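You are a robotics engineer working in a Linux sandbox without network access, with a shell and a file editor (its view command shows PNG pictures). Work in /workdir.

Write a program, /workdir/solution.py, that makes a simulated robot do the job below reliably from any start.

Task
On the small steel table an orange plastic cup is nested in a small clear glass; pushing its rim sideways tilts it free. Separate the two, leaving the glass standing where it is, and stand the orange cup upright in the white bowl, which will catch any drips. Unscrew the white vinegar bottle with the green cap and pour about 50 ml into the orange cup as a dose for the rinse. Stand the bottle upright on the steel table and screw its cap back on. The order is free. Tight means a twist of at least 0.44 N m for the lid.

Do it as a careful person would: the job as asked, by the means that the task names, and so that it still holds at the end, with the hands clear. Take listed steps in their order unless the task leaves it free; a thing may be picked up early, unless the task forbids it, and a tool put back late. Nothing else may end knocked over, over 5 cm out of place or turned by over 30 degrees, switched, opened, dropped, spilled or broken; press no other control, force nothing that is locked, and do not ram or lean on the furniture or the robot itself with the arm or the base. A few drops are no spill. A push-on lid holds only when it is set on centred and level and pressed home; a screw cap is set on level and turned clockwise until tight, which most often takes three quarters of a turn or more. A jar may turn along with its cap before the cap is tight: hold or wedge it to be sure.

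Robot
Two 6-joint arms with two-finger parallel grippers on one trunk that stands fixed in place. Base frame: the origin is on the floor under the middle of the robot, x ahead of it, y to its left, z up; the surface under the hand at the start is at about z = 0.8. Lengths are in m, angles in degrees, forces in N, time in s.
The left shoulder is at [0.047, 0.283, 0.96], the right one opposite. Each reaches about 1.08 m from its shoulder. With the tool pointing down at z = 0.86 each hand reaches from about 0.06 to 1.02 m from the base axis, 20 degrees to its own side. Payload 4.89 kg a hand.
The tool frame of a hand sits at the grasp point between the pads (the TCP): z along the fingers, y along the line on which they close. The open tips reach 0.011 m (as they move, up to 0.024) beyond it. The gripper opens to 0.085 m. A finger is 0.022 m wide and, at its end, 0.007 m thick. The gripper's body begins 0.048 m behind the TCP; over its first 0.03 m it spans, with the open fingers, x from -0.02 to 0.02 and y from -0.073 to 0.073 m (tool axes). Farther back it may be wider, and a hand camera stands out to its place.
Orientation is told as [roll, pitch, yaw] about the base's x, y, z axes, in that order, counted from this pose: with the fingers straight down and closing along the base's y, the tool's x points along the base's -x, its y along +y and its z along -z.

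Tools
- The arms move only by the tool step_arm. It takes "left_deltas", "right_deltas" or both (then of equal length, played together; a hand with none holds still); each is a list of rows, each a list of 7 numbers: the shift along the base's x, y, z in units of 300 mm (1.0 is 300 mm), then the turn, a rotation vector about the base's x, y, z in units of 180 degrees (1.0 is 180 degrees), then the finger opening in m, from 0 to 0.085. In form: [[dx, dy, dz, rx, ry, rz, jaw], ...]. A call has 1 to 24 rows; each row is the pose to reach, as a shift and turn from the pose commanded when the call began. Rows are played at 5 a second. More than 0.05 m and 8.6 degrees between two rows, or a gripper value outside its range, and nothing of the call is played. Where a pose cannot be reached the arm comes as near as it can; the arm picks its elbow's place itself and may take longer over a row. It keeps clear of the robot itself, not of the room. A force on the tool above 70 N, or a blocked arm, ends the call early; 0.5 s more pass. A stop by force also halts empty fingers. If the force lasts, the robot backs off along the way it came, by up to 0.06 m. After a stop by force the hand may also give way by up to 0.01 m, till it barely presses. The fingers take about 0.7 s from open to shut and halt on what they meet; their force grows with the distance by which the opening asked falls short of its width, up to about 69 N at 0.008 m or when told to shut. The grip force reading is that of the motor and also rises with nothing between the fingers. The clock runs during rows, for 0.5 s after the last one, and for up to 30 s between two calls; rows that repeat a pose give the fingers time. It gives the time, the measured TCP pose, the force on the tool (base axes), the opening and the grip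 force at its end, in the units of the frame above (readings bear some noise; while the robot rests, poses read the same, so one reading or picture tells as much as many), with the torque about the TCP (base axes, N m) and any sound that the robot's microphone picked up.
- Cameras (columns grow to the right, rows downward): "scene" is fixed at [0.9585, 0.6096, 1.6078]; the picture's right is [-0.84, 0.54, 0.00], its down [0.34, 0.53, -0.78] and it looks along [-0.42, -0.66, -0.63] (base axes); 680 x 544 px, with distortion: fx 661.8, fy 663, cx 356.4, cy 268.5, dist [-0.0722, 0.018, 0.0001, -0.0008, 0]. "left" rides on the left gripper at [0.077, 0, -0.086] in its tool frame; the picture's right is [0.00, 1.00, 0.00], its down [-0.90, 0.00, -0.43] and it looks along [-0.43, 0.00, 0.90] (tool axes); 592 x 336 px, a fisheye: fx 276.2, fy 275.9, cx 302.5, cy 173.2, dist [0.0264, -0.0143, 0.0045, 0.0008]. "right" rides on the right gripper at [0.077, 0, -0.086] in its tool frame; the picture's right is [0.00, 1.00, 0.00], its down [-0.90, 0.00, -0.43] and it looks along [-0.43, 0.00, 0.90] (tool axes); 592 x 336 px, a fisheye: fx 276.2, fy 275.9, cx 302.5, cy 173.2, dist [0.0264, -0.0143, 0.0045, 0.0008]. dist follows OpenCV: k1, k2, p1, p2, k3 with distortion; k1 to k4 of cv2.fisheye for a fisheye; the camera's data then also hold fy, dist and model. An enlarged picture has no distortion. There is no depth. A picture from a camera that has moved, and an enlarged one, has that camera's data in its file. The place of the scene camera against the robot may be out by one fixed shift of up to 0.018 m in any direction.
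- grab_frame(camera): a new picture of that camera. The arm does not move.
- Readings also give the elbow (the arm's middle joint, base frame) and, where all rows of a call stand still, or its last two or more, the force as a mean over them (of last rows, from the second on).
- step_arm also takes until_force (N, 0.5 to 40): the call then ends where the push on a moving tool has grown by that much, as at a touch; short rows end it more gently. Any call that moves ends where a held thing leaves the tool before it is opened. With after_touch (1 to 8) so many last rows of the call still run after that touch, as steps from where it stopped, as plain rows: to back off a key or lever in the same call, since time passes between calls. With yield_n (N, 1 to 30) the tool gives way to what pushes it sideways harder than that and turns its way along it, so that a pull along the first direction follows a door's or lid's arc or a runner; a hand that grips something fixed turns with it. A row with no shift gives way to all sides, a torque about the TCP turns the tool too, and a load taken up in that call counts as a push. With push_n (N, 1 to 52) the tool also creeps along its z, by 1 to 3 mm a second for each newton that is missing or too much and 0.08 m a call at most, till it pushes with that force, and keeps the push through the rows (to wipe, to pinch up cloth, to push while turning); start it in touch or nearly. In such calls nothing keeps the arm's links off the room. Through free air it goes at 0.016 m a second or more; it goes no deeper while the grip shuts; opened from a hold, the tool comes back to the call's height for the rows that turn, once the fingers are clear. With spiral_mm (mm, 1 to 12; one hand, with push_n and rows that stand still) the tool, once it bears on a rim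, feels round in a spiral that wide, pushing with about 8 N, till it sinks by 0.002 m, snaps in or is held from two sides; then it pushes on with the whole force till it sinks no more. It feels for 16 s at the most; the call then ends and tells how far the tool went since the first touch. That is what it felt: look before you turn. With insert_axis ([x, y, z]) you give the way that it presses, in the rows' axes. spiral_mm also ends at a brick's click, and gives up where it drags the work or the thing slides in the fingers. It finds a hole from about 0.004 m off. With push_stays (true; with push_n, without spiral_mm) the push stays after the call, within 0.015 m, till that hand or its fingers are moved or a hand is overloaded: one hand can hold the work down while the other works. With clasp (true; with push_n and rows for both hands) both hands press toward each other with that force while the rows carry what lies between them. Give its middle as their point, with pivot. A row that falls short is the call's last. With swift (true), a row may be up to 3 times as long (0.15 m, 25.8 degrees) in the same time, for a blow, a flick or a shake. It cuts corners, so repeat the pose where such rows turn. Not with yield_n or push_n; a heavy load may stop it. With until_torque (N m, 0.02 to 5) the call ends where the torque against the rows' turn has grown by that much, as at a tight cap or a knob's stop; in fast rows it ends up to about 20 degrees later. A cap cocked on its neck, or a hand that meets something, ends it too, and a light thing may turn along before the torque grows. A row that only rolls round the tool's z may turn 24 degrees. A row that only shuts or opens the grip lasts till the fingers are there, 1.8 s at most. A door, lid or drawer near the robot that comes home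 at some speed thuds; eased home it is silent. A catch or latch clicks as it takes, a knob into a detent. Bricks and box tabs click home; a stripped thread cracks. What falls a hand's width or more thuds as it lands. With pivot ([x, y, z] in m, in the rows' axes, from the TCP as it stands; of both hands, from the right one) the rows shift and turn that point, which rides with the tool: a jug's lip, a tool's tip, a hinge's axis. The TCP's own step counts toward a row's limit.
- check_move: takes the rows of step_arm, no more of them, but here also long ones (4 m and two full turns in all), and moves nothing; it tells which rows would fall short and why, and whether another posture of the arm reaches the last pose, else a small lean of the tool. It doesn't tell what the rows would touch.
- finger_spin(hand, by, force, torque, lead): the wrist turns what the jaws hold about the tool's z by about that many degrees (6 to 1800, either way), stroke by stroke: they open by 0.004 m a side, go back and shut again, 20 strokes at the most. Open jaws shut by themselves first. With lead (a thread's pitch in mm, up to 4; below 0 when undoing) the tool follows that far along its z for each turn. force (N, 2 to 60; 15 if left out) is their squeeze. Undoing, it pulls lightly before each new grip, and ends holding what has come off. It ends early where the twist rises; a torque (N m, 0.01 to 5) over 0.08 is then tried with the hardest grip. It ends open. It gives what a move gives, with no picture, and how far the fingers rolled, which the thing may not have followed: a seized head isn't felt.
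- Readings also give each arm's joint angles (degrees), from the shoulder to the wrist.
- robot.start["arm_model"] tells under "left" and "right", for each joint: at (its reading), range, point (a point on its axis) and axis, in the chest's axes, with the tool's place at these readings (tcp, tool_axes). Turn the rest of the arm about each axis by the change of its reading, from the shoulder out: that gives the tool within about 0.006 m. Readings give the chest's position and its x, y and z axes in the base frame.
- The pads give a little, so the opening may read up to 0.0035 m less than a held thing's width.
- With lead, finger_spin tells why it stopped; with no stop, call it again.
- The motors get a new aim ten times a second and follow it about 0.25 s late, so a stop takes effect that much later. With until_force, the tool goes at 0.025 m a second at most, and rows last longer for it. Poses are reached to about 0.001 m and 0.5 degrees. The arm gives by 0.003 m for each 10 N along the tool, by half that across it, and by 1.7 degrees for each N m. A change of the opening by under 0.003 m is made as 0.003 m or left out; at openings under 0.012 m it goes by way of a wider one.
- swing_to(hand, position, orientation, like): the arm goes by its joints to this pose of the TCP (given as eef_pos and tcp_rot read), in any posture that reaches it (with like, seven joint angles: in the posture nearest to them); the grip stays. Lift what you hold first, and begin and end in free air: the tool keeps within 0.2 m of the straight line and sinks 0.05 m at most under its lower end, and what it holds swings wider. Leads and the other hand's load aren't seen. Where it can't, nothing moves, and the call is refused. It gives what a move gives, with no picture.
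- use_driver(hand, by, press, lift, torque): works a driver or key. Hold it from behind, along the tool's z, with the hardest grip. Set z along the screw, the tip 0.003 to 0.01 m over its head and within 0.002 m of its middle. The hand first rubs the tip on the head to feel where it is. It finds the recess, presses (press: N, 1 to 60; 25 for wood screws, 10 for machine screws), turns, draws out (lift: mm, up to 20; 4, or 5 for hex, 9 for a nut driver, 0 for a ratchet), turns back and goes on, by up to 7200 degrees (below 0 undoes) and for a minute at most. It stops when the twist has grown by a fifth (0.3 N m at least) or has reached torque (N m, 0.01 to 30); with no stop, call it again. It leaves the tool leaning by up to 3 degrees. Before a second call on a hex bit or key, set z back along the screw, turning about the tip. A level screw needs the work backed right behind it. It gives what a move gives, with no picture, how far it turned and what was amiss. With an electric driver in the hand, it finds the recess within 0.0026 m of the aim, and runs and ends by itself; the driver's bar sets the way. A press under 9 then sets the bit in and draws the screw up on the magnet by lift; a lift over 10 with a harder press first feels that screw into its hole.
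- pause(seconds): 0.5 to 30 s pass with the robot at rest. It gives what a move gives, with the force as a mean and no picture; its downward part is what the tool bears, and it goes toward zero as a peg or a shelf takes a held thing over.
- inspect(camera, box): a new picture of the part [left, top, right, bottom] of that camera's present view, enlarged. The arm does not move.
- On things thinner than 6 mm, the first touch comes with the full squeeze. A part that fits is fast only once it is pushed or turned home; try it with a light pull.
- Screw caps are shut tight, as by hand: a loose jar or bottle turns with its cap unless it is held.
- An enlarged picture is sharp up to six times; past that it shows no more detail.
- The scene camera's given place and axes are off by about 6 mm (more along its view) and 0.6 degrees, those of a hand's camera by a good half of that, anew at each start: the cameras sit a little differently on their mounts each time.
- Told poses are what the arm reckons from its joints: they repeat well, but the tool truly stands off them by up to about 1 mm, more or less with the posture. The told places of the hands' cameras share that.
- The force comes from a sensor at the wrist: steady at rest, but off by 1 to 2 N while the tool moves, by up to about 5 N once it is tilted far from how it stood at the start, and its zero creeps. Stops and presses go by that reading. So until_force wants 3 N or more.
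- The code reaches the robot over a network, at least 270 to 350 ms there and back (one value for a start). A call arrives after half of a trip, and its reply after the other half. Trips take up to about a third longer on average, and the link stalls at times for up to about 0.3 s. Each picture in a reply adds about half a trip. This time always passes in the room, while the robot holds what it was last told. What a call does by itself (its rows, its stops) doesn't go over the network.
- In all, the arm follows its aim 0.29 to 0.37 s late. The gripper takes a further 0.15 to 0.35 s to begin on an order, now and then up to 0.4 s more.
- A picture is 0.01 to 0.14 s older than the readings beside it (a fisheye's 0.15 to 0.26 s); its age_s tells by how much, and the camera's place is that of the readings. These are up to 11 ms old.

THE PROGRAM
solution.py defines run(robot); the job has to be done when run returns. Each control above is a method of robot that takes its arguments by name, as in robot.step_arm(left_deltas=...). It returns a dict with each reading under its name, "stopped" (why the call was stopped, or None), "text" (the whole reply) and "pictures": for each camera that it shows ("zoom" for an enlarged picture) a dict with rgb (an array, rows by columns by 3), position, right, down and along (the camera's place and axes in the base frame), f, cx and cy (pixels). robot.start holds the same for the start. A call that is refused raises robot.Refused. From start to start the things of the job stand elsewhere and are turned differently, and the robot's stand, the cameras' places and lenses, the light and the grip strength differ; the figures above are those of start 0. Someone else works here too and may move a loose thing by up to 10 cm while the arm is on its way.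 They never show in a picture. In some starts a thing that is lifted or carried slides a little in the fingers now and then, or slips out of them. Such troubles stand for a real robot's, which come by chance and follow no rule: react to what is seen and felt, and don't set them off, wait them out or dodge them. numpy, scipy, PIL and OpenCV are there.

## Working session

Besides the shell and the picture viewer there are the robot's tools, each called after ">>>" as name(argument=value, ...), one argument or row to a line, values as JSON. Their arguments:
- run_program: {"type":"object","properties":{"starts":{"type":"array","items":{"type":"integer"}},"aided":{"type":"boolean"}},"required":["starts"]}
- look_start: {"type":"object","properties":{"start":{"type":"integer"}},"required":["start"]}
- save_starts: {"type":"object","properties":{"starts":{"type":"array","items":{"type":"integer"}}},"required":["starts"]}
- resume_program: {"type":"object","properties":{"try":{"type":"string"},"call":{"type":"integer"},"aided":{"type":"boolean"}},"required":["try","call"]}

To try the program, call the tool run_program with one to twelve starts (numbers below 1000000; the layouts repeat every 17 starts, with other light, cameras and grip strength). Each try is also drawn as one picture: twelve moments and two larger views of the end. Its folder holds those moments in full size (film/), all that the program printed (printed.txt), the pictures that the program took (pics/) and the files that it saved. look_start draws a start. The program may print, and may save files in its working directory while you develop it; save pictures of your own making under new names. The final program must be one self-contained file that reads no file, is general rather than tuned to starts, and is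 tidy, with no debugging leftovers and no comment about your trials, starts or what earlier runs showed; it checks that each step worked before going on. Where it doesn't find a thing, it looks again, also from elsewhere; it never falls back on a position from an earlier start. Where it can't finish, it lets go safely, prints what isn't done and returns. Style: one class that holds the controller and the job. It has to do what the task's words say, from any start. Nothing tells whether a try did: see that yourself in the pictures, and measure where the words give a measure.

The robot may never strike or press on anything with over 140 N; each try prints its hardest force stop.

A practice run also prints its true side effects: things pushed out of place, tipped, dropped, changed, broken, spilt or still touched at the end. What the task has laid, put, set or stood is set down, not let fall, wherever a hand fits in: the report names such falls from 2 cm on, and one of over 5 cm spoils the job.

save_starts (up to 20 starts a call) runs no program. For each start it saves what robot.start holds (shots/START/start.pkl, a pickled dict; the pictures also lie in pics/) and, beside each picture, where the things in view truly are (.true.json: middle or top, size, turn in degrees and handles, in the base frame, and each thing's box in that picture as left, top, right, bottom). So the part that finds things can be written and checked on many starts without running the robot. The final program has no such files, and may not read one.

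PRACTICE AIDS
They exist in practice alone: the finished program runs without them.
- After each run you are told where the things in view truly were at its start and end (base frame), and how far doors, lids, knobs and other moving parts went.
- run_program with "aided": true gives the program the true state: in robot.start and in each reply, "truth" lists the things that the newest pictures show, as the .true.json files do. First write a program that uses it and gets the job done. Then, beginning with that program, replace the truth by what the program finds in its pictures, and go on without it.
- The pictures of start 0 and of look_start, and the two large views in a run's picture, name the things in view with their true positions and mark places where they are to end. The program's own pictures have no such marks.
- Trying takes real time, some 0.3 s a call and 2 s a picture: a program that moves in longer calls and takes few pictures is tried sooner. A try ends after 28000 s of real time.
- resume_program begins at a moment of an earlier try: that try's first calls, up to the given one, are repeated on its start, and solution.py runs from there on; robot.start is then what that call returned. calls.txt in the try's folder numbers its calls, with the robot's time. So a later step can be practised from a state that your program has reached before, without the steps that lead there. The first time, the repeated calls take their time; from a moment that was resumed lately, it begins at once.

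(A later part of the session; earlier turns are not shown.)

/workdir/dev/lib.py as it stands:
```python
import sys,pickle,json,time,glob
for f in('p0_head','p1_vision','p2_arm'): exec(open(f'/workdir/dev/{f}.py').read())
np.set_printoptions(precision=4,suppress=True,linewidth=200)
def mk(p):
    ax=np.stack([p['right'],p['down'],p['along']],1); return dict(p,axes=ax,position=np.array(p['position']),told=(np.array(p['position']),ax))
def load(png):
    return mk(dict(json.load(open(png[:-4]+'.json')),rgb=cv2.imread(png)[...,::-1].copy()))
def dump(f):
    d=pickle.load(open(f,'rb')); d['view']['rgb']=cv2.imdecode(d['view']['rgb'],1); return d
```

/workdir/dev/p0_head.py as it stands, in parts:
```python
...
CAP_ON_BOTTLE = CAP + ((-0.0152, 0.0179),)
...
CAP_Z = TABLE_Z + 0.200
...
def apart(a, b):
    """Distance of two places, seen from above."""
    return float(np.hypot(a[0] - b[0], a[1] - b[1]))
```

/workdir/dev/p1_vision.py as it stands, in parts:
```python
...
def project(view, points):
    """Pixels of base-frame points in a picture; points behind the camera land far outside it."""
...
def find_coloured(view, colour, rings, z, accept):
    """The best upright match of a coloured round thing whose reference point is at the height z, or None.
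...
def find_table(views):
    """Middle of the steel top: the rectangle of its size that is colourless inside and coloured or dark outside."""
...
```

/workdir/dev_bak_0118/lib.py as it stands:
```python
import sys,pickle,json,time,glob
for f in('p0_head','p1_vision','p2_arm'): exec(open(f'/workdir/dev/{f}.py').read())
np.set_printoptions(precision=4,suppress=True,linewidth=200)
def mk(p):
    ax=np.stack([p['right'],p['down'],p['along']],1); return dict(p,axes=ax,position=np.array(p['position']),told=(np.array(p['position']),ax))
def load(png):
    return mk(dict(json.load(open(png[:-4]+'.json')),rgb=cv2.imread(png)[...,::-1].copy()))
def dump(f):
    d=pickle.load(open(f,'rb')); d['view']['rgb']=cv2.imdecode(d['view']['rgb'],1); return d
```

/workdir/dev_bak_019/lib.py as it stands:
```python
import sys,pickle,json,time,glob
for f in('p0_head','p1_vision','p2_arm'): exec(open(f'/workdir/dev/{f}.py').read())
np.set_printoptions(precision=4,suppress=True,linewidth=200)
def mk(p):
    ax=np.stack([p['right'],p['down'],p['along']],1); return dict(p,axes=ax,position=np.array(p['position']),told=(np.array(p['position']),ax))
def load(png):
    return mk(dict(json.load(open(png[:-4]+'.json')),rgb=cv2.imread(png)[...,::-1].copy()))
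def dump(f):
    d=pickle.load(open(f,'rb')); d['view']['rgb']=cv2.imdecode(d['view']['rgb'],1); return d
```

```bash
cd /workdir && sed -n 1,400p dev/p4_job.py
```

```text
    # ------------------------------------------------------------ things in the hands

    def carry(self, hand, name, origin, axis):
        """Note that a hand holds a thing, whose reference point and axis are given in the tool frame."""
        self.holding[hand] = name
        self.held[name] = origin, axis
        self.load[hand] = stack_balls(origin, axis, dict(cup=CUP_BALLS, bottle=BOTTLE_BALLS, cap=CAP_BALLS)[name])

    def take(self, hand, name, place, axis=UP):
        p, rot = self.pose(hand)
        self.bias.pop(name, None)
        self.carry(hand, name, (place - p) @ rot, axis @ rot)

    def grip(self, hand, name, opening):
        self.set_jaw(hand, opening)
        low, high = dict(cup=(0.045, 0.067), bottle=(0.058, 0.07), cap=(0.03, 0.04))[name]
        if not (self.holds(hand) and low < self.width(hand) < high):
            self.set_jaw(hand, min(opening + 0.03, OPEN))
            raise RuntimeError(f'the {name} is not between the fingers')

    def release(self, hand, opening=OPEN):
        self.held.pop(self.holding[hand], None)
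        self.holding[hand], self.load[hand] = None, ()
        self.set_jaw(hand, opening)

    def set_down(self, hand, opening):
        """Lower the held thing until it meets the table, and let go of it."""
        name = self.holding[hand]
        force, resting = (7, TABLE_Z) if name == 'bottle' else (4, LAID_CAP_Z)
        reach = self.held_place(hand)[2] - resting + 0.025
        if not self.feel(hand, self.aim[hand][0] - reach * UP, force, speed=0.012):
            raise RuntimeError(f'the {name} does not meet the table')
        self.release(hand, opening)

    def held_place(self, hand):
        """Where the reference point of the thing in a hand is."""
        p, rot = self.pose(hand)
        return p + rot @ self.held[self.holding[hand]][0]

    def placing(self, name, place, rot):
        """The tool pose, close to the axes rot, that has a held thing upright at a place."""
        origin, axis = self.held[name]
        rot = righted(rot, axis)
        return place - rot @ origin, rot

    def seen_in_hand(self, hand, name, mark):
        """Where a mark on a held thing is now, given where it was (both in the tool frame); None if it is not seen.

        The mark is the middle of the cup's rim, of the bottle's collar or of the cap.
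        """
        p, rot = self.pose(hand)
        axis = self.held[name][1]
        centre, up = p + rot @ mark, rot @ axis
        if name == 'bottle':
            height = collar_height(self.picture(hand, centre - 0.01 * up, 0.042), centre, up)
            return None if height is None else mark + height * axis
        if name == 'cup':
            view = self.picture(hand, centre - 0.03 * up, 0.062)
            fits = [fit_outline(view, outline, CUP, centre, up) for outline in blobs(view, 'orange', 15000, 9)]
        else:
            view = self.picture(hand, centre, 0.036)
            middle, side = project(view, centre + np.outer([0, 0.012], rot[:, 1]))[:, 0]
            arcs = [outline[np.abs(outline[:, 0] - middle) < side - middle]
                    for outline in blobs(view, 'green', 15000, 9)]
            fits = [fit_outline(view, arc, CAP, centre, up) for arc in arcs if len(arc) > 100]
        found = [(place - p) @ rot for place, borne in fits
                 if borne > 0.45 or borne > 0.35 and np.linalg.norm(place - centre) < 0.009]
        found = [seen for seen in found if (np.abs(seen - mark) < (0.018, 0.008, 0.02)).all()]
        return min(found, key=lambda seen: np.linalg.norm(seen - mark), default=None)

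    def check_hold(self, hand, name):
        """Make sure that the hand still holds the thing, and follow it if it is seen to have slid.

        The first look after gripping only teaches how far the camera is out on it.
        """
        if not self.holds(hand):
            raise RuntimeError(f'the {name} has slipped out of the fingers')
        origin, axis = self.held[name]
        mark = origin + COLLAR_HEIGHT * (name == 'bottle') * axis
        seen = self.seen_in_hand(hand, name, mark + self.bias.get(name, 0.0))
        if seen is not None:
            slide = seen - self.bias.setdefault(name, seen - mark) - mark
            self.carry(hand, name, origin + slide * (1, 0, 1), axis)

    def bottle_has_slid(self):
        """Whether the bottle is seen to have slid too far in the fingers to go on with it."""
        self.check_hold(HOLDER, 'bottle')
        foot, axis = self.held['bottle']
        return np.linalg.norm(foot + GRIP_HEIGHT * axis) > 0.015

    def check_bottle(self):
        if self.bottle_has_slid():
            raise RuntimeError('the bottle has slid in the fingers')

    # ------------------------------------------------------------ the cup

    def plan_cup(self):
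        """The hand that moves the cup, and its axes as it takes it."""
        options = []
        for hand, (dip, roll) in itertools.product(HANDS, [(90, 0), *itertools.product((80, 70, 60), (0, 180))]):
            rots = np.array([pointing(azimuth, dip, roll) for azimuth in range(0, 360, 15)])
            (first, first_risk), (last, last_risk) = (self.cup_stations(hand, rots, name) for name in ('cup', 'bowl'))
            cost = (np.nan_to_num(np.abs(first[:, None] - last).sum(-1), nan=1e6) / 2 + 6 * (90 - dip)
                    + (first_risk + self.effort(hand, first) / 4)[:, None] + last_risk).min(1)
            options.append((cost.min(), hand, rots[cost.argmin()]))
        cost, *plan = min(options, key=lambda option: option[0])
        if cost >= 1e6:
            raise RuntimeError('neither hand reaches both the cup and the bowl')
        return plan

    def cup_stations(self, hand, rots, name):
        """Joint sets for holding the cup where a thing stands, with each of these tool axes, and their risk."""
        p = at_height(self.place[name], STOOD_RIM_Z) + np.outer([0, 0.045, 0.09], UP)
        q = arm_joints(hand, p, rots[:, None], 1)
        close = ('cup', 'glass', 'bowl') if 'bowl' in (name, self.under_cup()) else ('cup', 'glass')
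        gap = self.gaps(hand, q, close, OPEN, (), self.parked_balls(OTHER[hand])).min(1)
        return q[:, 0], np.where(gap > 0.008, 6000 * np.maximum(0.035 - gap, 0), 1e6)

    def reach_cup(self):
        """Bring open fingers round the cup's rim, following the cup if it is moved meanwhile; gives the hand."""
        for _ in range(4):
            hand, rot = self.plan_cup()
            self.calibrate(hand)
            self.park(OTHER[hand])
            self.jaw[hand] = OPEN
            self.travel(hand, (self.place['cup'] + 0.075 * UP, rot), wrist=1, rest=2)
            if not self.confirm(hand, 'cup', 0.02):
                continue
            self.line(hand, self.place['cup'] + 0.035 * UP, speed=0.08, rest=2)
            if (self.spot(hand, 'cup', 0.008) and not self.feel(hand, self.place['cup'] - 0.003 * UP, force=5)
                    and self.spot(hand, 'cup', 0.006)):
                return hand
            self.line(hand, at_height(self.aim[hand][0], NESTED_RIM_Z + 0.075), speed=0.08)
        raise RuntimeError('the fingers did not get round the cup')

    def lift_cup(self, hand, pose):
        """Lift the cup straight up from the pose in which the hand gripped it, until it clears the bowl."""
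        p, rot = pose
        self.line(hand, p + 0.025 * UP, rot, speed=0.03, spin=6, rest=0)
        self.line(hand, at_height(p, STOOD_RIM_Z + 0.085), speed=0.06, rest=2)

    def glass_stayed(self, lift):
        """Whether the scene camera shows the glass's rim on the table rather than higher up by lift."""
        view = self.picture('scene')
        grids = (level_grid(self.place['glass'], (0.055, 0.055), 0.001, GLASS_RIM[0] + rise) for rise in (0.0, lift))
        standing, lifted = (rim_scores(view, grid, GLASS_RIM[1], False)[43:-43, 43:-43].max() for grid in grids)
        return lifted < max(standing, 0.22)

    def free_cup(self, hand):
        """Push the rim of the gripped cup sideways, so that it tilts free of the glass, and lift it out."""
        p, rot = self.aim[hand]
        heel = self.place['glass'] - CUP_HEIGHT * UP + CUP[1][1] * rot[:, 1]
        for angle in (4.0, 7.0, 10.0):
            tilt = turn(np.cross(UP, rot[:, 1]), angle)
            self.line(hand, heel + tilt @ (p - heel), tilt @ rot, speed=0.01, spin=6)
            self.lift_cup(hand, (p, rot))
            if self.glass_stayed(self.aim[hand][0][2] - p[2]):
                return
            self.feel(hand, p, force=5)
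        self.release(hand)
        self.place['cup'] = self.place['glass']
        raise RuntimeError('the glass comes up with the cup')

    def take_cup(self):
        hand = self.reach_cup()
        self.grip(hand, 'cup', 0.057)
        nested = self.under_cup() == 'glass'
        rim = self.place.pop('cup')
        self.take(hand, 'cup', rim)
        self.check_hold(hand, 'cup')
        if nested:
            self.place['glass'] = rim
            self.free_cup(hand)
        else:
            self.lift_cup(hand, self.aim[hand])
        self.check_hold(hand, 'cup')

    def hold_over_bowl(self, hand):
        """Bring the cup to where the bowl is seen under it."""
        self.glance('bottle')
        for attempt in range(6):
            over = at_height(self.place['bowl'], STOOD_RIM_Z + 0.08)
            upright = righted(self.aim[hand][1], self.held['cup'][1])
            rots = np.array([turn(UP, angle) @ upright for angle in range(-165, 166, 15)])
            q, risk = self.cup_stations(hand, rots, 'bowl')
            rot = rots[np.argmin(self.effort(hand, q) + risk)]
            self.travel(hand, self.placing('cup', over, rot), level=True, speed=0.12, rest=2)
            if self.spot(hand, 'bowl', 0.015):
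                return
            if apart(self.place['bowl'], over) < 0.001:
                aside = over + 0.05 * (1 + attempt) * UP - 0.05 * at_height(rot[:, 0], 0)
                self.travel(hand, self.placing('cup', aside, rot), level=True, speed=0.12, rest=2)
                self.spot(hand, 'bowl', 0.015)
        raise RuntimeError('the bowl is not under the cup')

    def stand_cup(self):
        hand, = (hand for hand in HANDS if self.holding[hand] == 'cup')
        self.hold_over_bowl(hand)
        self.check_hold(hand, 'cup')
        rim, rot = at_height(self.place['bowl'], STOOD_RIM_Z), self.aim[hand][1]
        self.line(hand, *self.placing('cup', rim + 0.06 * UP, rot), speed=0.06, rest=0)
        self.feel(hand, self.placing('cup', rim - 0.008 * UP, rot)[0], force=4)
        self.check_hold(hand, 'cup')
        p = self.aim[hand][0]
        if self.held_place(hand)[2] > STOOD_RIM_Z + 0.008:
            self.line(hand, at_height(p, STOOD_RIM_Z + 0.085), speed=0.06)
            raise RuntimeError('the cup does not reach the floor of the bowl')
        self.release(hand)
        self.place['cup'] = rim
        self.line(hand, p + 0.075 * UP, speed=0.08, rest=2)
        if not self.spot(hand, 'cup', 0.02) or apart(self.place['cup'], self.place['bowl']) > 0.015:
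            raise RuntimeError('the cup does not stand in the bowl')
        del self.place['bowl']
        self.to_do.remove(STAND_CUP)

    # ------------------------------------------------------------ taking and opening the bottle

    def tippings(self, wrist, rot, foot):
        """Clear ways to tip the bottle over the cup, best first: (cost, azimuth, tool axes before, joints before).

        rot are any tool axes with the bottle vertical, and foot is the middle of its foot in the tool frame.
        """
        axis = rot.T @ UP
        scene = dict(jaw=0.064, load=stack_balls(foot, axis, BOTTLE_BALLS), other=self.parked_balls(HELPER))
        facing = np.degrees(np.arctan2(rot[1, 2], rot[0, 2]))
        sides = np.array([-110, -90, -70, -50, 50, 70, 90, 110])
        found = []
        for towards in range(0, 360, 15):
            uprights = np.array([turn(UP, towards + side - facing) @ rot for side in sides])
            p, rots = pour_poses(self.place['cup'], towards, uprights, foot + MOUTH_HEIGHT * axis, TILTS)
            room = self.path_gap(HOLDER, (p, rots), wrist, ignore=('bottle', 'cup', 'bowl', 'table'), **scene)
            for k in np.flatnonzero(room > 0.012):
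                if self.path_gap(HOLDER, (p[k], rots[k]), wrist, ignore=('bottle',), **scene) > 0.005:
                    q = arm_joints(HOLDER, p[k], rots[k], wrist)
                    overhang = max(0.05 - self.inset(p[k, 0]), 0)
                    cost = (4000 * max(0.045 - room[k], 0) + 2000 * overhang + 1.5 * abs(abs(sides[k]) - 90)
                            + np.ptp(q[:, :5], axis=0).sum() / 4 + 2 * max(35 - np.abs(q[:, 4]).min(), 0))
                    found.append((cost, towards, uprights[k], q[0]))
        return sorted(found, key=lambda way: way[0])

    def cap_axes(self, hand, place, other):
        """Tool axes, pointing down, for work on the cap of a bottle at a place, and the hand's least clearance there.

        other are the balls of the other arm.
        """
        rots, _ = overhead((90,), range(0, 360, 20))
        p = at_height(place, CAP_Z + 0.012) + np.outer([0, 0.03, 0.06], UP)
        q = arm_joints(hand, p, rots[:, None], 1)
        roll = np.nan_to_num(np.abs(q[:, 0, 5]))
        return rots[roll.argmin()], self.gaps(hand, q[roll < 160], ('bottle',), 0.056, (), other).min()

    def plan_bottle(self, place):
        """The wrist's posture and the tool axes for taking a bottle at a place from the side, or None."""
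        grip = at_height(place, TABLE_Z + GRIP_HEIGHT)
        scene = dict(ignore=('bottle',), other=self.parked_balls(HELPER))
        options = []
        for wrist, dip in itertools.product((-1, 1), (5, 12)):
            rots = np.array([pointing(azimuth, dip) for azimuth in range(-180, 180, 10)])
            inwards = np.array([0.11, 0.07, 0.035, 0, 0, 0])[:, None] * rots[:, None, :, 2]
            p = grip - inwards + np.outer([0, 0, 0, 0, 0.05, 0.10], UP)
            q = arm_joints(HOLDER, p, rots[:, None], wrist)
            room = self.path_gap(HOLDER, (p, rots[:, None]), wrist, jaw=OPEN, load=(), **scene)
            usable = [k for k in np.flatnonzero(room > 0.01)
                      if self.cap_axes(HELPER, place, padded(*robot_balls(HOLDER, q[k, 3], 0.064)))[1] > 0.012]
            ways = self.tippings(wrist, rots[0], -GRIP_HEIGHT * UP @ rots[0]) if usable else []
            for k in usable if ways else ():
                costs = [way[0] + np.abs(way[3] - q[k, -1]).sum() / 3 for way in ways]
                cost = min(costs) + 5000 * max(0.04 - room[k], 0) + 2 * max(35 - np.abs(q[k, :, 4]).min(), 0) + 5 * dip
                options.append((cost, wrist, rots[k], q[k, 3], ways[np.argmin(costs)][3]))
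        for _, wrist, rot, holding, before in sorted(options, key=lambda option: option[0])[:8]:
            load = stack_balls(-GRIP_HEIGHT * UP @ rot, UP @ rot, BOTTLE_BALLS)
            _, cost = self.cap_stations(self.cap_places(place), padded(*robot_balls(HOLDER, holding, 0.064, load)))
            ends = (grip + 0.03 * UP, rot), arm_chain(HOLDER, before)[:2]
            if (cost < 150).sum() > 3 and self.route(HOLDER, *ends, wrist, True, 60, jaw=0.064, load=load, **scene):
                return wrist, rot
        return None

    def free_places(self, name, room, step=0.05):
        """Places away from the table's edges where all things but one leave so much room, and the room at each."""
        places = level_grid(self.table, TABLE_HALF - 0.07, step, TABLE_Z).reshape(-1, 3)
        left = np.min([distance_to(thing, places) for thing in self.things((name,))], axis=0)
        return places[left > room], left[left > room]

    def better_place(self):
        """A free place, not far from the bottle, where the two hands can work on it."""
        places, room = self.free_places('bottle', 0.06)
        away = np.linalg.norm((places - self.place['bottle'])[:, :2], axis=1)
        cost = away + np.linalg.norm(places - self.table, axis=1) + 2 * np.maximum(0.1 - room, 0)
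        for k in [k for k in np.argsort(cost) if away[k] > 0.05][:12]:
            if self.plan_bottle(places[k]) is not None:
                return places[k]
        raise RuntimeError('there is no place where the two hands can work on the bottle')

    def move_bottle(self):
        """Carry the shut bottle by its cap, close over the table, to a better place."""
        if self.cap != 'on':
            raise RuntimeError('the open bottle stands where the hands cannot work on it')
        goal = self.better_place()
        hand = max(HANDS, key=lambda hand: min(0.04, *(self.cap_axes(hand, place, self.parked_balls(OTHER[hand]))[1]
                                                       for place in (self.place['bottle'], goal))))
        self.calibrate(hand)
        self.park(OTHER[hand])
        self.over_cap(hand)
        self.onto_cap(hand)
        self.grip(hand, 'cap', 0.026)
        self.take(hand, 'bottle', at_height(self.place['bottle'], TABLE_Z))
        self.line(hand, self.aim[hand][0] + 0.02 * UP, speed=0.04)
        try:
            self.travel(hand, self.placing('bottle', at_height(goal, TABLE_Z + 0.02), self.aim[hand][1]), level=True,
                        ignore=('bottle',), speed=0.08)
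        finally:
            self.place['bottle'] = at_height(self.aim[hand][0], CAP_Z)
            self.set_down(hand, 0.056)
        self.line(hand, self.place['bottle'] + 0.07 * UP, speed=0.08, rest=2)
        if not self.spot(hand, 'bottle', 0.02):
            raise RuntimeError('the bottle does not stand where it was put')

    def take_bottle(self):
        """Grip the standing bottle from the side, with the other hand looking on from above."""
        for _ in range(4):
            self.glance('bottle', 'cup')
            plan = self.plan_bottle(self.place['bottle'])
            if plan is None:
                self.move_bottle()
                continue
            wrist, rot = plan
            self.calibrate(HELPER)
            self.park(HELPER)
            grip = at_height(self.place['bottle'], TABLE_Z + GRIP_HEIGHT)
            self.jaw[HOLDER] = OPEN
            self.travel(HOLDER, (grip - 0.11 * rot[:, 2], rot), wrist=wrist)
            above, _ = self.cap_axes(HELPER, grip, self.balls(HOLDER))
            self.travel(HELPER, (at_height(grip, CAP_Z + 0.07), above), wrist=1, rest=2)
            if not self.confirm(HELPER, 'bottle', 0.012):
                continue
            grip = at_height(self.place['bottle'], TABLE_Z + GRIP_HEIGHT)
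            self.line(HOLDER, grip - 0.055 * rot[:, 2], speed=0.08)
            if (self.spot(HELPER, 'bottle', 0.003) and not self.feel(HOLDER, grip, force=6)
                    and self.spot(HELPER, 'bottle', 0.004)):
                self.grip_bottle()
                return
            self.line(HOLDER, grip - 0.11 * rot[:, 2], speed=0.08)
        raise RuntimeError('the fingers did not get round the bottle')

    def grip_bottle(self):
        self.set_jaw(HOLDER, 0.072)
        self.grip(HOLDER, 'bottle', 0.054)
        self.take(HOLDER, 'bottle', at_height(self.place['bottle'], TABLE_Z))
        self.grip_axes = self.aim[HOLDER][1]

    def spin(self, by, force, torque):
        """Turn the cap with the helping hand, following its thread; gives the reply."""
        reply = self.call('finger_spin', hand=HELPER, by=by, force=force, torque=torque, lead=3 * np.sign(by))
        self.aim[HELPER] = self.pose(HELPER)
        return reply

    def over_cap(self, hand):
        """Bring a hand, pointing down, over the cap on the bottle."""
        rot, _ = self.cap_axes(hand, self.place['bottle'], self.balls(OTHER[hand]))
        self.jaw[hand] = 0.056
        self.travel(hand, (at_height(self.place['bottle'], CAP_Z + 0.06), rot), wrist=1, rest=2)
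        if not self.spot(hand, 'bottle', 0.015):
            raise RuntimeError('the cap is not seen under the hand')
        self.line(hand, at_height(self.place['bottle'], CAP_Z + 0.045), speed=0.06, rest=0)

    def onto_cap(self, hand):
        """Lower the open fingers round the cap on the bottle."""
        if self.feel(hand, at_height(self.place['bottle'], CAP_Z + 0.012), force=6):
            raise RuntimeError('the fingers met the cap on their way down')

    def unscrew(self):
        self.over_cap(HELPER)
        self.take(HOLDER, 'bottle', at_height(self.place['bottle'], TABLE_Z))
        self.onto_cap(HELPER)
        for force, torque in ((30, 1.5), (45, 2.0), (60, 3.0)):
            if 'come off' in self.spin(-720, force, torque)['text']:
                break
        else:
            raise RuntimeError('the cap does not come off')
        self.jaw[HELPER] = self.width(HELPER) - 0.004
        self.cap = 'held'
        self.take(HELPER, 'cap', self.pose(HELPER)[0] - 0.012 * UP)
        self.place['bottle'] = at_height(self.place['bottle'], TABLE_Z + COLLAR_HEIGHT)
        if self.feel(HELPER, self.aim[HELPER][0] + 0.035 * UP, force=8):
            raise RuntimeError('the cap still hangs on the bottle')
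        self.check_hold(HELPER, 'cap')

    def cap_stations(self, places, other):
        """The best axes of the helping hand for holding the cap at each of these places, and their cost."""
        rots, _ = overhead((90,), range(0, 360, 30))
        q = arm_joints(HELPER, places[:, None, None] + np.outer([0.012, 0.07, 0.13], UP), rots[:, None], 1)
        gap = self.gaps(HELPER, q, ('table', 'cap'), 0.06, (), other).min(-1)
        effort = self.effort(HELPER, q[:, :, 0])
        cost = effort / 4 + np.where(gap > 0.008, 5000 * np.maximum(0.04 - gap, 0), 1e6)
        return rots[(cost + effort).argmin(1)], cost.min(1)

    def cap_places(self, bottle):
        """Free places where the cap of a bottle at a place might be put."""
        places = self.free_places('bottle', 0.04, 0.026)[0] + (LAID_CAP_Z - TABLE_Z) * UP
        return places[np.abs(np.linalg.norm((places - bottle)[:, :2], axis=1) - 0.19) < 0.09]
```

```bash
cd /workdir && sed -n 401,800p dev/p4_job.py
```

```text
    def lay_cap(self):
        """Set the cap down on a free part of the table, out of the way of the pour."""
        hand = HELPER
        self.glance('cup')
        places = self.cap_places(self.place['bottle'])
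        rots, cost = self.cap_stations(places, self.balls(HOLDER))
        cost += 500 * np.linalg.norm((places - self.place['bottle'])[:, :2], axis=1)
        cost += 1500 * np.maximum(0.1 - self.inset(places), 0)
        for _, towards, upright, _ in self.ways_to_pour()[:1]:
            self.tipping = towards, upright
            middles, radii = self.balls(HOLDER, arm_joints(HOLDER, *self.tip_path(TILTS), self.wrist(HOLDER)))
            room = (np.linalg.norm(places[:, None, None] - middles, axis=-1) - radii).min((1, 2))
            cost += 8000 * np.maximum(0.075 - room, 0)
        for k in [k for k in np.argsort(cost) if cost[k] < 1e6][:10]:
            place, rot = places[k], rots[k]
            path = self.route(hand, self.aim[hand], self.placing('cap', place + 0.035 * UP, rot), 1, True, 150)
            if path is not None:
                break
        else:
            raise RuntimeError('there is no free place for the cap')
        self.follow(hand, path, speed=0.12)
        self.check_hold(hand, 'cap')
        self.line(hand, *self.placing('cap', place + 0.012 * UP, rot), speed=0.04, rest=0)
        self.set_down(hand, 0.06)
        self.cap, self.place['cap'] = 'loose', place
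        self.line(hand, at_height(self.aim[hand][0], LAID_CAP_Z + 0.07), speed=0.08, rest=2)
        if not self.spot(hand, 'cap', 0.02):
            raise RuntimeError('the cap does not lie where it was put')

    def fetch_cap(self):
        """Take the cap from the table, centred and level in the fingers. If need be, the other arm makes way."""
        hand = HELPER
        for _ in range(4):
            (rot,), (cost,) = self.cap_stations(self.place['cap'][None], self.balls(HOLDER))
            if cost >= 1e6:
                self.let_go(HOLDER)
                self.locate(hand, 'cap')
                continue
            self.jaw[hand] = 0.06
            self.travel(hand, (self.place['cap'] + 0.07 * UP, rot), wrist=1, rest=2)
            if not self.confirm(hand, 'cap', 0.02):
                continue
            self.line(hand, self.place['cap'] + 0.045 * UP, speed=0.06, rest=2)
            if (self.spot(hand, 'cap', 0.008) and not self.feel(hand, self.place['cap'] + 0.0125 * UP, force=5)
                    and self.spot(hand, 'cap', 0.004)):
                break
            self.line(hand, at_height(self.aim[hand][0], LAID_CAP_Z + 0.07), speed=0.08)
        else:
            raise RuntimeError('the fingers did not get round the cap')
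        self.grip(hand, 'cap', 0.031)
        self.take(hand, 'cap', self.place.pop('cap'))
        self.carry(hand, 'cap', self.held['cap'][0] * (1, 0, 1), self.held['cap'][1])
        self.cap = 'held'
        self.line(hand, self.aim[hand][0] + 0.02 * UP, speed=0.06, rest=2)
        self.check_hold(hand, 'cap')

    # ------------------------------------------------------------ pouring

    def ways_to_pour(self):
        hand = HOLDER
        foot, axis = self.held['bottle']
        ways = self.tippings(self.wrist(hand), righted(self.aim[hand][1], axis), foot)
        return sorted(ways, key=lambda way: way[0] + np.abs(way[3] - self.joints(hand)).sum() / 3)

    def watching_pose(self, towards, postures):
        """A pose of the helping hand that shows its camera the inside of the cup, clear of the pouring arm."""
        hand = HELPER
        offset, axes = self.mount[hand]
        sight = axes @ np.array([0.0, -np.sin(0.30), np.cos(0.30)])
        in_tool = np.stack([np.cross(axes[:, 0], sight), axes[:, 0], sight], -1)
        choices = np.array(list(itertools.product(range(-120, 121, 20), range(0, 360, 30), (0.19, 0.23, 0.28))))
        looks = np.array([pointing(towards + side + 180, 60, roll) for side, roll, _ in choices])
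        rot = looks @ in_tool.T
        p = self.place['cup'] - 0.012 * UP - choices[:, 2:] * looks[..., 2] - rot @ offset
        q = arm_joints(hand, p, rot, 1)
        middles, radii = self.balls(HOLDER, postures)
        gap = self.gaps(hand, q, other=(middles.reshape(-1, 3), np.tile(radii, len(postures))))
        over_cup = np.linalg.norm((p - self.place['cup'])[:, :2], axis=1) < 0.07
        cost = (self.effort(hand, q) / 4 + 5000 * np.maximum(0.04 - gap, 0) + 800 * choices[:, 2] + 100 * over_cup
                + np.abs(choices[:, 0]) / 3 + np.where(gap > 0.015, 0, 1e6))
        return (p[cost.argmin()], rot[cost.argmin()]) if cost.min() < 1e6 else None

    def tip_path(self, tilts):
        foot, axis = self.held['bottle']
        towards, upright = self.tipping
        return pour_poses(self.place['cup'], towards, righted(upright, axis), foot + MOUTH_HEIGHT * axis, tilts)

    def tip(self, tilt, spin=18.0):
        p, rot = self.tip_path(np.linspace(self.tilt, tilt, int(abs(tilt - self.tilt) / 4) + 2)[1:])
        start = tuple(part[None] for part in self.aim[HOLDER])
        self.tilt, self.steepest = tilt, max(tilt, self.steepest)
        self.follow(HOLDER, joined(start, (p, rot)), speed=0.08, spin=spin, rest=0)

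    def lift_bottle(self):
        self.check_bottle()
        self.tilt = 0.0
        self.line(HOLDER, self.aim[HOLDER][0] + CARRY_HEIGHT * UP, speed=0.04)
        self.check_bottle()

    def bring_bottle(self):
        """Lift the bottle, hold it upright beside the bowl, and put the other hand where it looks into the cup."""
        hand = HOLDER
        self.park(HELPER)
        for _ in range(4):
            self.glance('cup')
            ways = self.ways_to_pour()
            if self.tilt is None:
                self.lift_bottle()
            for _, towards, upright, _ in ways[:25]:
                self.tipping = towards, upright
                p, rot = self.tip_path(TILTS)
                watch = self.watching_pose(towards, arm_joints(hand, p, rot, self.wrist(hand)))
                path = watch and self.route(hand, self.aim[hand], (p[0], rot[0]), self.wrist(hand), True, 100)
                if path is not None:
                    break
            else:
                raise RuntimeError('there is no room to pour')
            self.follow(hand, path, speed=0.1, spin=25)
            self.check_bottle()
            self.travel(HELPER, watch, rest=2)
            view = self.picture(HELPER, self.place['cup'] - 0.012 * UP, 0.058)
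            seen = self.sight(view, 'cup', 0.015)
            if seen is not None:
                self.place['cup'], self.cup_view = seen['place'], view
                return
            self.note([self.picture(HELPER)], ['cup'])
            self.park(HELPER)
        raise RuntimeError('the cup is not where it is looked for')

    def gauge(self):
        """Look how much is in the cup."""
        view = self.picture(HELPER, self.place['cup'] - 0.012 * UP, 0.058)
        if not stands_still(view, self.cup_view, self.place['cup']):
            raise RuntimeError('the cup has been moved')
        self.poured = liquid_in_cup(view, self.dry_wall, self.place['cup'])

    def let_run(self):
        """Tip the bottle until it runs, then on by ever smaller steps, until the dose is all but in the cup."""
        self.gauge()
        had, stepped, flow = self.poured, self.now['time'], 0.0
        for count in range(200):
            missing, since = self.DOSE - self.poured, self.now['time'] - stepped
            if missing < self.RUN_ON * flow + 0.5:
                return
            step = np.interp(self.tilt, [55, 78], [3.0, 1.4])
            wanted = np.interp(missing, [8, 25], [0.8, 3.0])
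            if self.poured == had == 0:
                change = step
                if count % 3 == 0:
                    self.check_bottle()
            elif since > 2.8 and flow < wanted:
                change = step * np.interp(missing, [5, 30], [0.15, 0.4])
            elif since > 0.5 and flow > 2 * wanted + 3:
                change = -0.5 * step
            else:
                change = 0.0
            if self.tilt + change > TILTS[-1]:
                raise RuntimeError('the bottle has run dry')
            then, had = self.now['time'], self.poured
            if change:
                self.tip(self.tilt + change)
                stepped = self.now['time']
            else:
                self.call('pause', seconds=0.5)
            self.gauge()
            flow = max(self.poured - had, 0.0) / (self.now['time'] - then)
        raise RuntimeError('the vinegar does not run')

    def pour(self):
        self.bring_bottle()
        if self.dry_wall is None:
            self.dry_wall = wall_greyness(self.cup_view, self.place['cup'])
        self.tip(DRY_TILT)
        self.check_bottle()
        self.tip(max(self.steepest - 3.0, DRY_TILT + 6.0))
        while self.poured < self.DOSE - 3:
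            self.let_run()
            running = self.tilt
            self.tip(running - 8, spin=30)
            self.call('pause', seconds=1.5)
            self.gauge()
            if self.poured < self.DOSE - 3:
                self.tip(running - 0.5, spin=6)
        self.to_do.remove(POUR)

    def grip_anew(self, rot):
        """Set the bottle down, let it settle between the open fingers, and grip it again with the tool axes rot."""
        place = at_height(self.held_place(HOLDER), self.place['bottle'][2])
        self.set_down(HOLDER, 0.068)
        self.place['bottle'], self.tilt = place, None
        self.set_jaw(HOLDER, 0.08)
        self.line(HOLDER, at_height(place, TABLE_Z + GRIP_HEIGHT), rot, speed=0.03, spin=10)
        self.grip_bottle()

    def return_bottle(self):
        """Right the bottle and stand it where it stood; if it has slid over the table, first grip it anew there."""
        if self.tilt > 0:
            self.tip(0.0)
        self.park(HELPER)
        home, axes, slid = self.place['bottle'], self.grip_axes, self.bottle_has_slid()
        foot = self.held_place(HOLDER)
        if slid and foot[2] < TABLE_Z + CARRY_HEIGHT and (self.inset(foot) > 0.045 or apart(foot, home) < 0.005):
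            self.grip_anew(self.aim[HOLDER][1])
            if apart(self.place['bottle'], home) < 0.02:
                return
            self.place['bottle'], self.grip_axes = home, axes
            self.lift_bottle()
        self.travel(HOLDER, self.placing('bottle', at_height(home, TABLE_Z + CARRY_HEIGHT), axes),
                    level=True, speed=0.1, spin=25, rest=2)
        self.grip_anew(axes)

    # ------------------------------------------------------------ closing the bottle

    def line_up_cap(self):
        """Hold the cap level and centred over the bottle's mouth."""
        rot, _ = self.cap_axes(HELPER, self.place['bottle'], self.balls(HOLDER))
        self.travel(HELPER, self.placing('cap', at_height(self.place['bottle'], SEATED_CAP_Z + 0.055), rot),
                    ignore=('bottle',), rest=2)
        for _ in range(5):
            before, rot = self.aim[HELPER]
            self.check_hold(HELPER, 'cap')
            self.peek(HELPER, 'bottle')
            p, rot = self.placing('cap', at_height(self.place['bottle'], SEATED_CAP_Z + 0.035), rot)
            self.line(HELPER, p + before - self.pose(HELPER)[0], rot, speed=0.04, spin=10, rest=2)
            if np.linalg.norm(self.aim[HELPER][0] - before) < 0.0008:
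                return

    def cap_rise(self):
        """How far the held cap is over the height at which it sits on the neck."""
        return self.held_place(HELPER)[2] - SEATED_CAP_Z

    def seat_cap(self):
        """Lower the cap onto the neck, feeling round for it if it rests on the rim."""
        for spiral in (4, 7):
            self.line_up_cap()
            over = self.aim[HELPER][0]
            self.line(HELPER, over - 0.014 * UP, speed=0.04, rest=0)
            touched = self.feel(HELPER, over - 0.043 * UP, force=5, speed=0.008)
            if touched and self.cap_rise() > 0.006:
                self.play(HELPER, *(np.array([part] * 3) for part in self.aim[HELPER]), push_n=8, spiral_mm=spiral)
            if touched and abs(self.cap_rise()) < 0.006 and self.holds(HELPER):
                self.place['bottle'] = at_height(self.place['bottle'], CAP_Z)
                self.release(HELPER, 0.056)
                self.cap = 'on'
                return
            self.line(HELPER, over, speed=0.04)
        self.lay_cap()
        self.locate(HELPER, 'bottle')
        raise RuntimeError('the cap does not sit down on the neck')

    def tighten(self):
        """Screw the cap tight, and make sure that it went down its thread."""
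        p, rot = self.aim[HELPER]
        self.line(HELPER, at_height(self.place['bottle'], p[2]), righted(rot, -UP), speed=0.02, spin=10)
        self.feel(HELPER, at_height(self.place['bottle'], SEATED_CAP_Z + 0.011))
        rolled = 0.0
        for _ in range(3):
            reply = self.spin(720, 30, self.TIGHT)
            rolled += reply['fingers rolled']
            if 'torque asked' in reply['text']:
                break
        self.jaw[HELPER] = 0.056
        self.line(HELPER, at_height(self.place['bottle'], CAP_Z + 0.06), speed=0.05, rest=2)
        seen = self.peek(HELPER, 'bottle')
        if 'torque asked' not in reply['text'] or rolled < 150 or seen is not None and seen['free'][2] > CAP_Z + 0.004:
            self.cap = 'askew'
            raise RuntimeError('the cap has not gone down its thread')
        self.to_do.remove(CLOSE_BOTTLE)

    # ------------------------------------------------------------ the job

    def draw_back(self, hand):
        """Open an empty hand and take it away from whatever is close to it."""
        p, rot = self.aim[hand]
        if self.gaps(hand, self.joints(hand)[None], jaw=self.width(hand))[0] < 0.015:
            self.set_jaw(hand, min(max(self.jaw[hand], self.width(hand) + 0.02), OPEN))
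            self.line(hand, p + 0.07 * UP if rot[2, 2] < -0.5 else p - 0.11 * rot[:, 2], speed=0.06)

    def put_aside(self, hand):
        """Hold what is in a hand close over the nearest free part of the table."""
        name = self.holding[hand]
        places, _ = self.free_places(name, 0.06)
        height = dict(cup=CUP_HEIGHT, cap=LAID_CAP_Z - TABLE_Z, bottle=0.0)[name]
        p, rot = self.placing(name, places + (height + 0.025) * UP, self.aim[hand][1])
        gap = self.gaps(hand, arm_joints(hand, p[:, None] + np.outer([0, 0.06], UP), rot, self.wrist(hand)), (name,))
        nearest = min(p[gap.min(1) > 0.005], key=lambda place: apart(place, self.aim[hand][0]))
        self.travel(hand, (nearest, rot), level=True, ignore=(name,), speed=0.1)

    def part_with(self, hand, opening):
        """Note that the thing of a hand is now on the table under it."""
        name, under = self.holding[hand], self.held_place(hand)
        self.release(hand, opening)
        if name == 'bottle':
            self.place[name], self.tilt = at_height(under, self.place[name][2]), None
        elif name == 'cap':
            self.place[name], self.cap = at_height(under, LAID_CAP_Z), 'loose'
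        else:
            self.place[name] = at_height(under, CUP_RIM_Z['table'])

    def let_go(self, hand):
        """Set down what a hand still holds, and take the hand out of the way."""
        name = self.holding[hand]
        if name is not None:
            if name != 'bottle' or self.tilt is not None:
                self.attempt(self.put_aside, hand)
                self.feel(hand, at_height(self.aim[hand][0], TABLE_Z + 0.02), force=5)
            self.part_with(hand, self.width(hand) + 0.004)
        self.draw_back(hand)
        self.park(hand, self.wrist(hand))

    def recover(self):
        """After a step has gone wrong: right the bottle, see what the hands hold, and look where things are."""
        if self.tilt:
            self.tip(0.0)
        self.call('pause', seconds=1.5)
        for hand in (HELPER, HOLDER):
            if self.holding[hand] is not None and not self.holds(hand):
                self.part_with(hand, self.jaw[hand])
            if self.holding[hand] is None:
                self.draw_back(hand)
        self.glance('cup', 'bottle')

    def next_step(self):
        """The step that comes next, by the state that things are in; None when all is done."""
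        if not self.oriented:
            return self.get_bearings
        if STAND_CUP in self.to_do:
            return self.stand_cup if 'cup' in self.held else self.take_cup
        if CLOSE_BOTTLE not in self.to_do:
            return None
        if 'bottle' not in self.held:
            return self.take_bottle
        if self.tilt is not None:
            return self.return_bottle
        if POUR in self.to_do:
            return dict(on=self.unscrew, held=self.lay_cap, loose=self.pour)[self.cap]
        return dict(loose=self.fetch_cap, held=self.seat_cap, on=self.tighten, askew=self.unscrew)[self.cap]

    def attempt(self, step, *arguments):
        """Run a step; tells whether it worked, and prints why if it did not."""
        try:
            step(*arguments)
            return True
        except Exception as trouble:
            print(f"{step.__name__.replace('_', ' ')}: {trouble}")
            return False

    def work(self):
        """Do the steps, each up to four times. A bottle that has been opened is shut again even if the pour fails."""
        failures, given_up = Counter(), []
        while (step := self.next_step()) is not None:
            if self.attempt(step):
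                continue
            self.attempt(self.recover)
            failures[step.__name__] += 1
            if failures[step.__name__] >= 4:
                if POUR not in self.to_do or self.cap == 'on':
                    break
                self.to_do.remove(POUR)
                given_up.append(POUR)
        for hand in (HELPER, HOLDER):
            self.attempt(self.let_go, hand)
        print(f'The orange cup holds about {self.poured:.0f} ml.')
        for part in given_up + self.to_do:
            print('Not done:', part)


def run(robot):
    VinegarDose(robot).work()
```

```bash
cd /workdir && cat > dev/f1.py <<'EOF'
exec(open('/workdir/dev/lib.py').read())
d='runs/030_start917344/pics/'
views=[load(d+f'000_{c}.png') for c in('scene','left','right')]
print('table',find_table(views), [find_table([v]) for v in views])
for f in ['000_scene','000_left','000_right','002_scene','006_zoom','009_zoom','011_zoom']:
    v=load(d+f+'.png')
    r=find_coloured(v,'green',CAP_ON_BOTTLE,CAP_Z,lambda p:True)
    r2=find_coloured(v,'green',CAP_ON_BOTTLE,CAP_Z,lambda p:apart(p,(0.496,-0.111))<0.05)
    print(f, r and (r['place'],r['score']), r2 and (r2['place'],r2['score']))
    u=project(v,np.array([0.496,-0.111,1.0])).astype(int)
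    hsv=cv2.cvtColor(v['rgb'],cv2.COLOR_RGB2HSV)
    if 0<=u[0]<hsv.shape[1] and 0<=u[1]<hsv.shape[0]: print('  ',u,hsv[u[1],u[0]])
EOF
python3 dev/f1.py; cat mont.py; python3 - <<'EOF'
import cv2,numpy as np
d='/workdir/runs/030_start917344/pics/'
ims=[cv2.resize(cv2.imread(d+f+'.png'),(592,374)) for f in['000_left','000_right','006_zoom','009_zoom','011_zoom','014_zoom']]
cv2.imwrite('/workdir/m.png',np.vstack([np.hstack(ims[i:i+2]) for i in(0,2,4)]))
EOF
```

```text
table [0.585 0.41  0.8  ] [array([0.585, 0.415, 0.8  ]), array([0.615, 0.04 , 0.8  ]), array([0.615, 0.005, 0.8  ])]
000_scene (array([ 0.4858, -0.1143,  1.    ]), np.float64(0.9930362062479982)) (array([ 0.4858, -0.1143,  1.    ]), np.float64(0.9930362062479982))
   [331 297] [ 34 203  88]
000_left (array([ 0.4976, -0.1088,  1.    ]), np.float64(0.9015407310244273)) (array([ 0.4976, -0.1088,  1.    ]), np.float64(0.9015407310244273))
   [ 56 115] [ 35 152 176]
000_right (array([ 0.4968, -0.1144,  1.    ]), np.float64(0.9951295490767891)) (array([ 0.4968, -0.1144,  1.    ]), np.float64(0.9951295490767891))
   [440 133] [ 35 153 187]
002_scene (array([ 0.4859, -0.1142,  1.    ]), np.float64(0.9884701460751987)) (array([ 0.4859, -0.1142,  1.    ]), np.float64(0.9884701460751987))
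   [331 297] [ 34 207  85]
006_zoom None None
009_zoom None None
011_zoom None None
import sys
from PIL import Image, ImageDraw
def mont(out,files,cols=3,w=None):
    ims=[Image.open(f).convert('RGB') for f in files]
    if w: ims=[i.resize((w,int(i.height*w/i.width))) for i in ims]
    W=max(i.width for i in ims);H=max(i.height for i in ims)
    rows=(len(ims)+cols-1)//cols
    m=Image.new('RGB',(W*min(cols,len(ims)),H*rows))
    for k,i in enumerate(ims):
        ImageDraw.Draw(i).text((3,3),'/'.join(files[k].split('/')[-3::2]),fill=(255,0,0))
        m.paste(i,((k%cols)*W,(k//cols)*H))
    m.save(out)
if __name__=='__main__':
    mont(sys.argv[1],sys.argv[4:],int(sys.argv[2]),int(sys.argv[3]))
```

View /workdir/m.png

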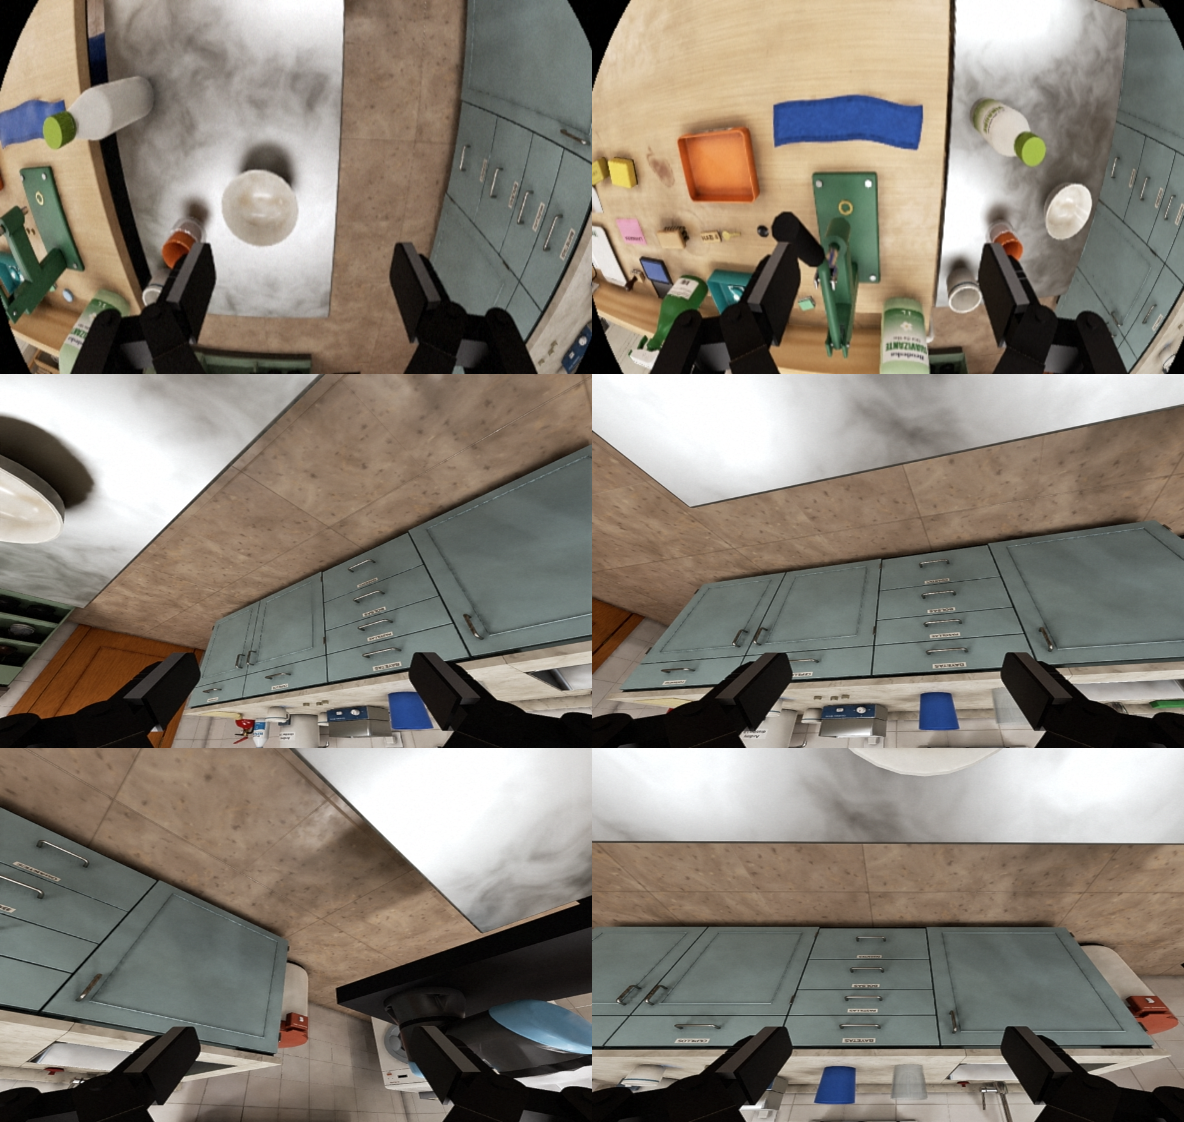

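>>> save_starts(
  starts=[917344,1000,1001,1002,1003,1004,1005,1006,1007,1008,1009,1010,1011,1012,1013,1014,1015,1016,1017,1018],
)

```text
shots/917344: start.pkl, pics/000_scene.true.json, pics/000_right.true.json, pics/000_left.true.json
shots/1000: start.pkl, pics/000_scene.true.json, pics/000_right.true.json, pics/000_left.true.json
shots/1001: start.pkl, pics/000_scene.true.json, pics/000_right.true.json, pics/000_left.true.json
shots/1002: start.pkl, pics/000_scene.true.json, pics/000_right.true.json, pics/000_left.true.json
shots/1003: start.pkl, pics/000_scene.true.json, pics/000_right.true.json, pics/000_left.true.json
shots/1004: start.pkl, pics/000_scene.true.json, pics/000_right.true.json, pics/000_left.true.json
shots/1005: start.pkl, pics/000_scene.true.json, pics/000_right.true.json, pics/000_left.true.json
shots/1006: start.pkl, pics/000_scene.true.json, pics/000_right.true.json, pics/000_left.true.json
shots/1007: start.pkl, pics/000_scene.true.json, pics/000_right.true.json, pics/000_left.true.json
shots/1008: start.pkl, pics/000_scene.true.json, pics/000_right.true.json, pics/000_left.true.json
shots/1009: start.pkl, pics/000_scene.true.json, pics/000_right.true.json, pics/000_left.true.json
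shots/1010: start.pkl, pics/000_scene.true.json, pics/000_right.true.json, pics/000_left.true.json
shots/1011: start.pkl, pics/000_scene.true.json, pics/000_right.true.json, pics/000_left.true.json
shots/1012: start.pkl, pics/000_scene.true.json, pics/000_right.true.json, pics/000_left.true.json
shots/1013: start.pkl, pics/000_scene.true.json, pics/000_right.true.json, pics/000_left.true.json
shots/1014: start.pkl, pics/000_scene.true.json, pics/000_right.true.json, pics/000_left.true.json
shots/1015: start.pkl, pics/000_scene.true.json, pics/000_right.true.json, pics/000_left.true.json
shots/1016: start.pkl, pics/000_scene.true.json, pics/000_right.true.json, pics/000_left.true.json
shots/1017: start.pkl, pics/000_scene.true.json, pics/000_right.true.json, pics/000_left.true.json
shots/1018: start.pkl, pics/000_scene.true.json, pics/000_right.true.json, pics/000_left.true.json
```

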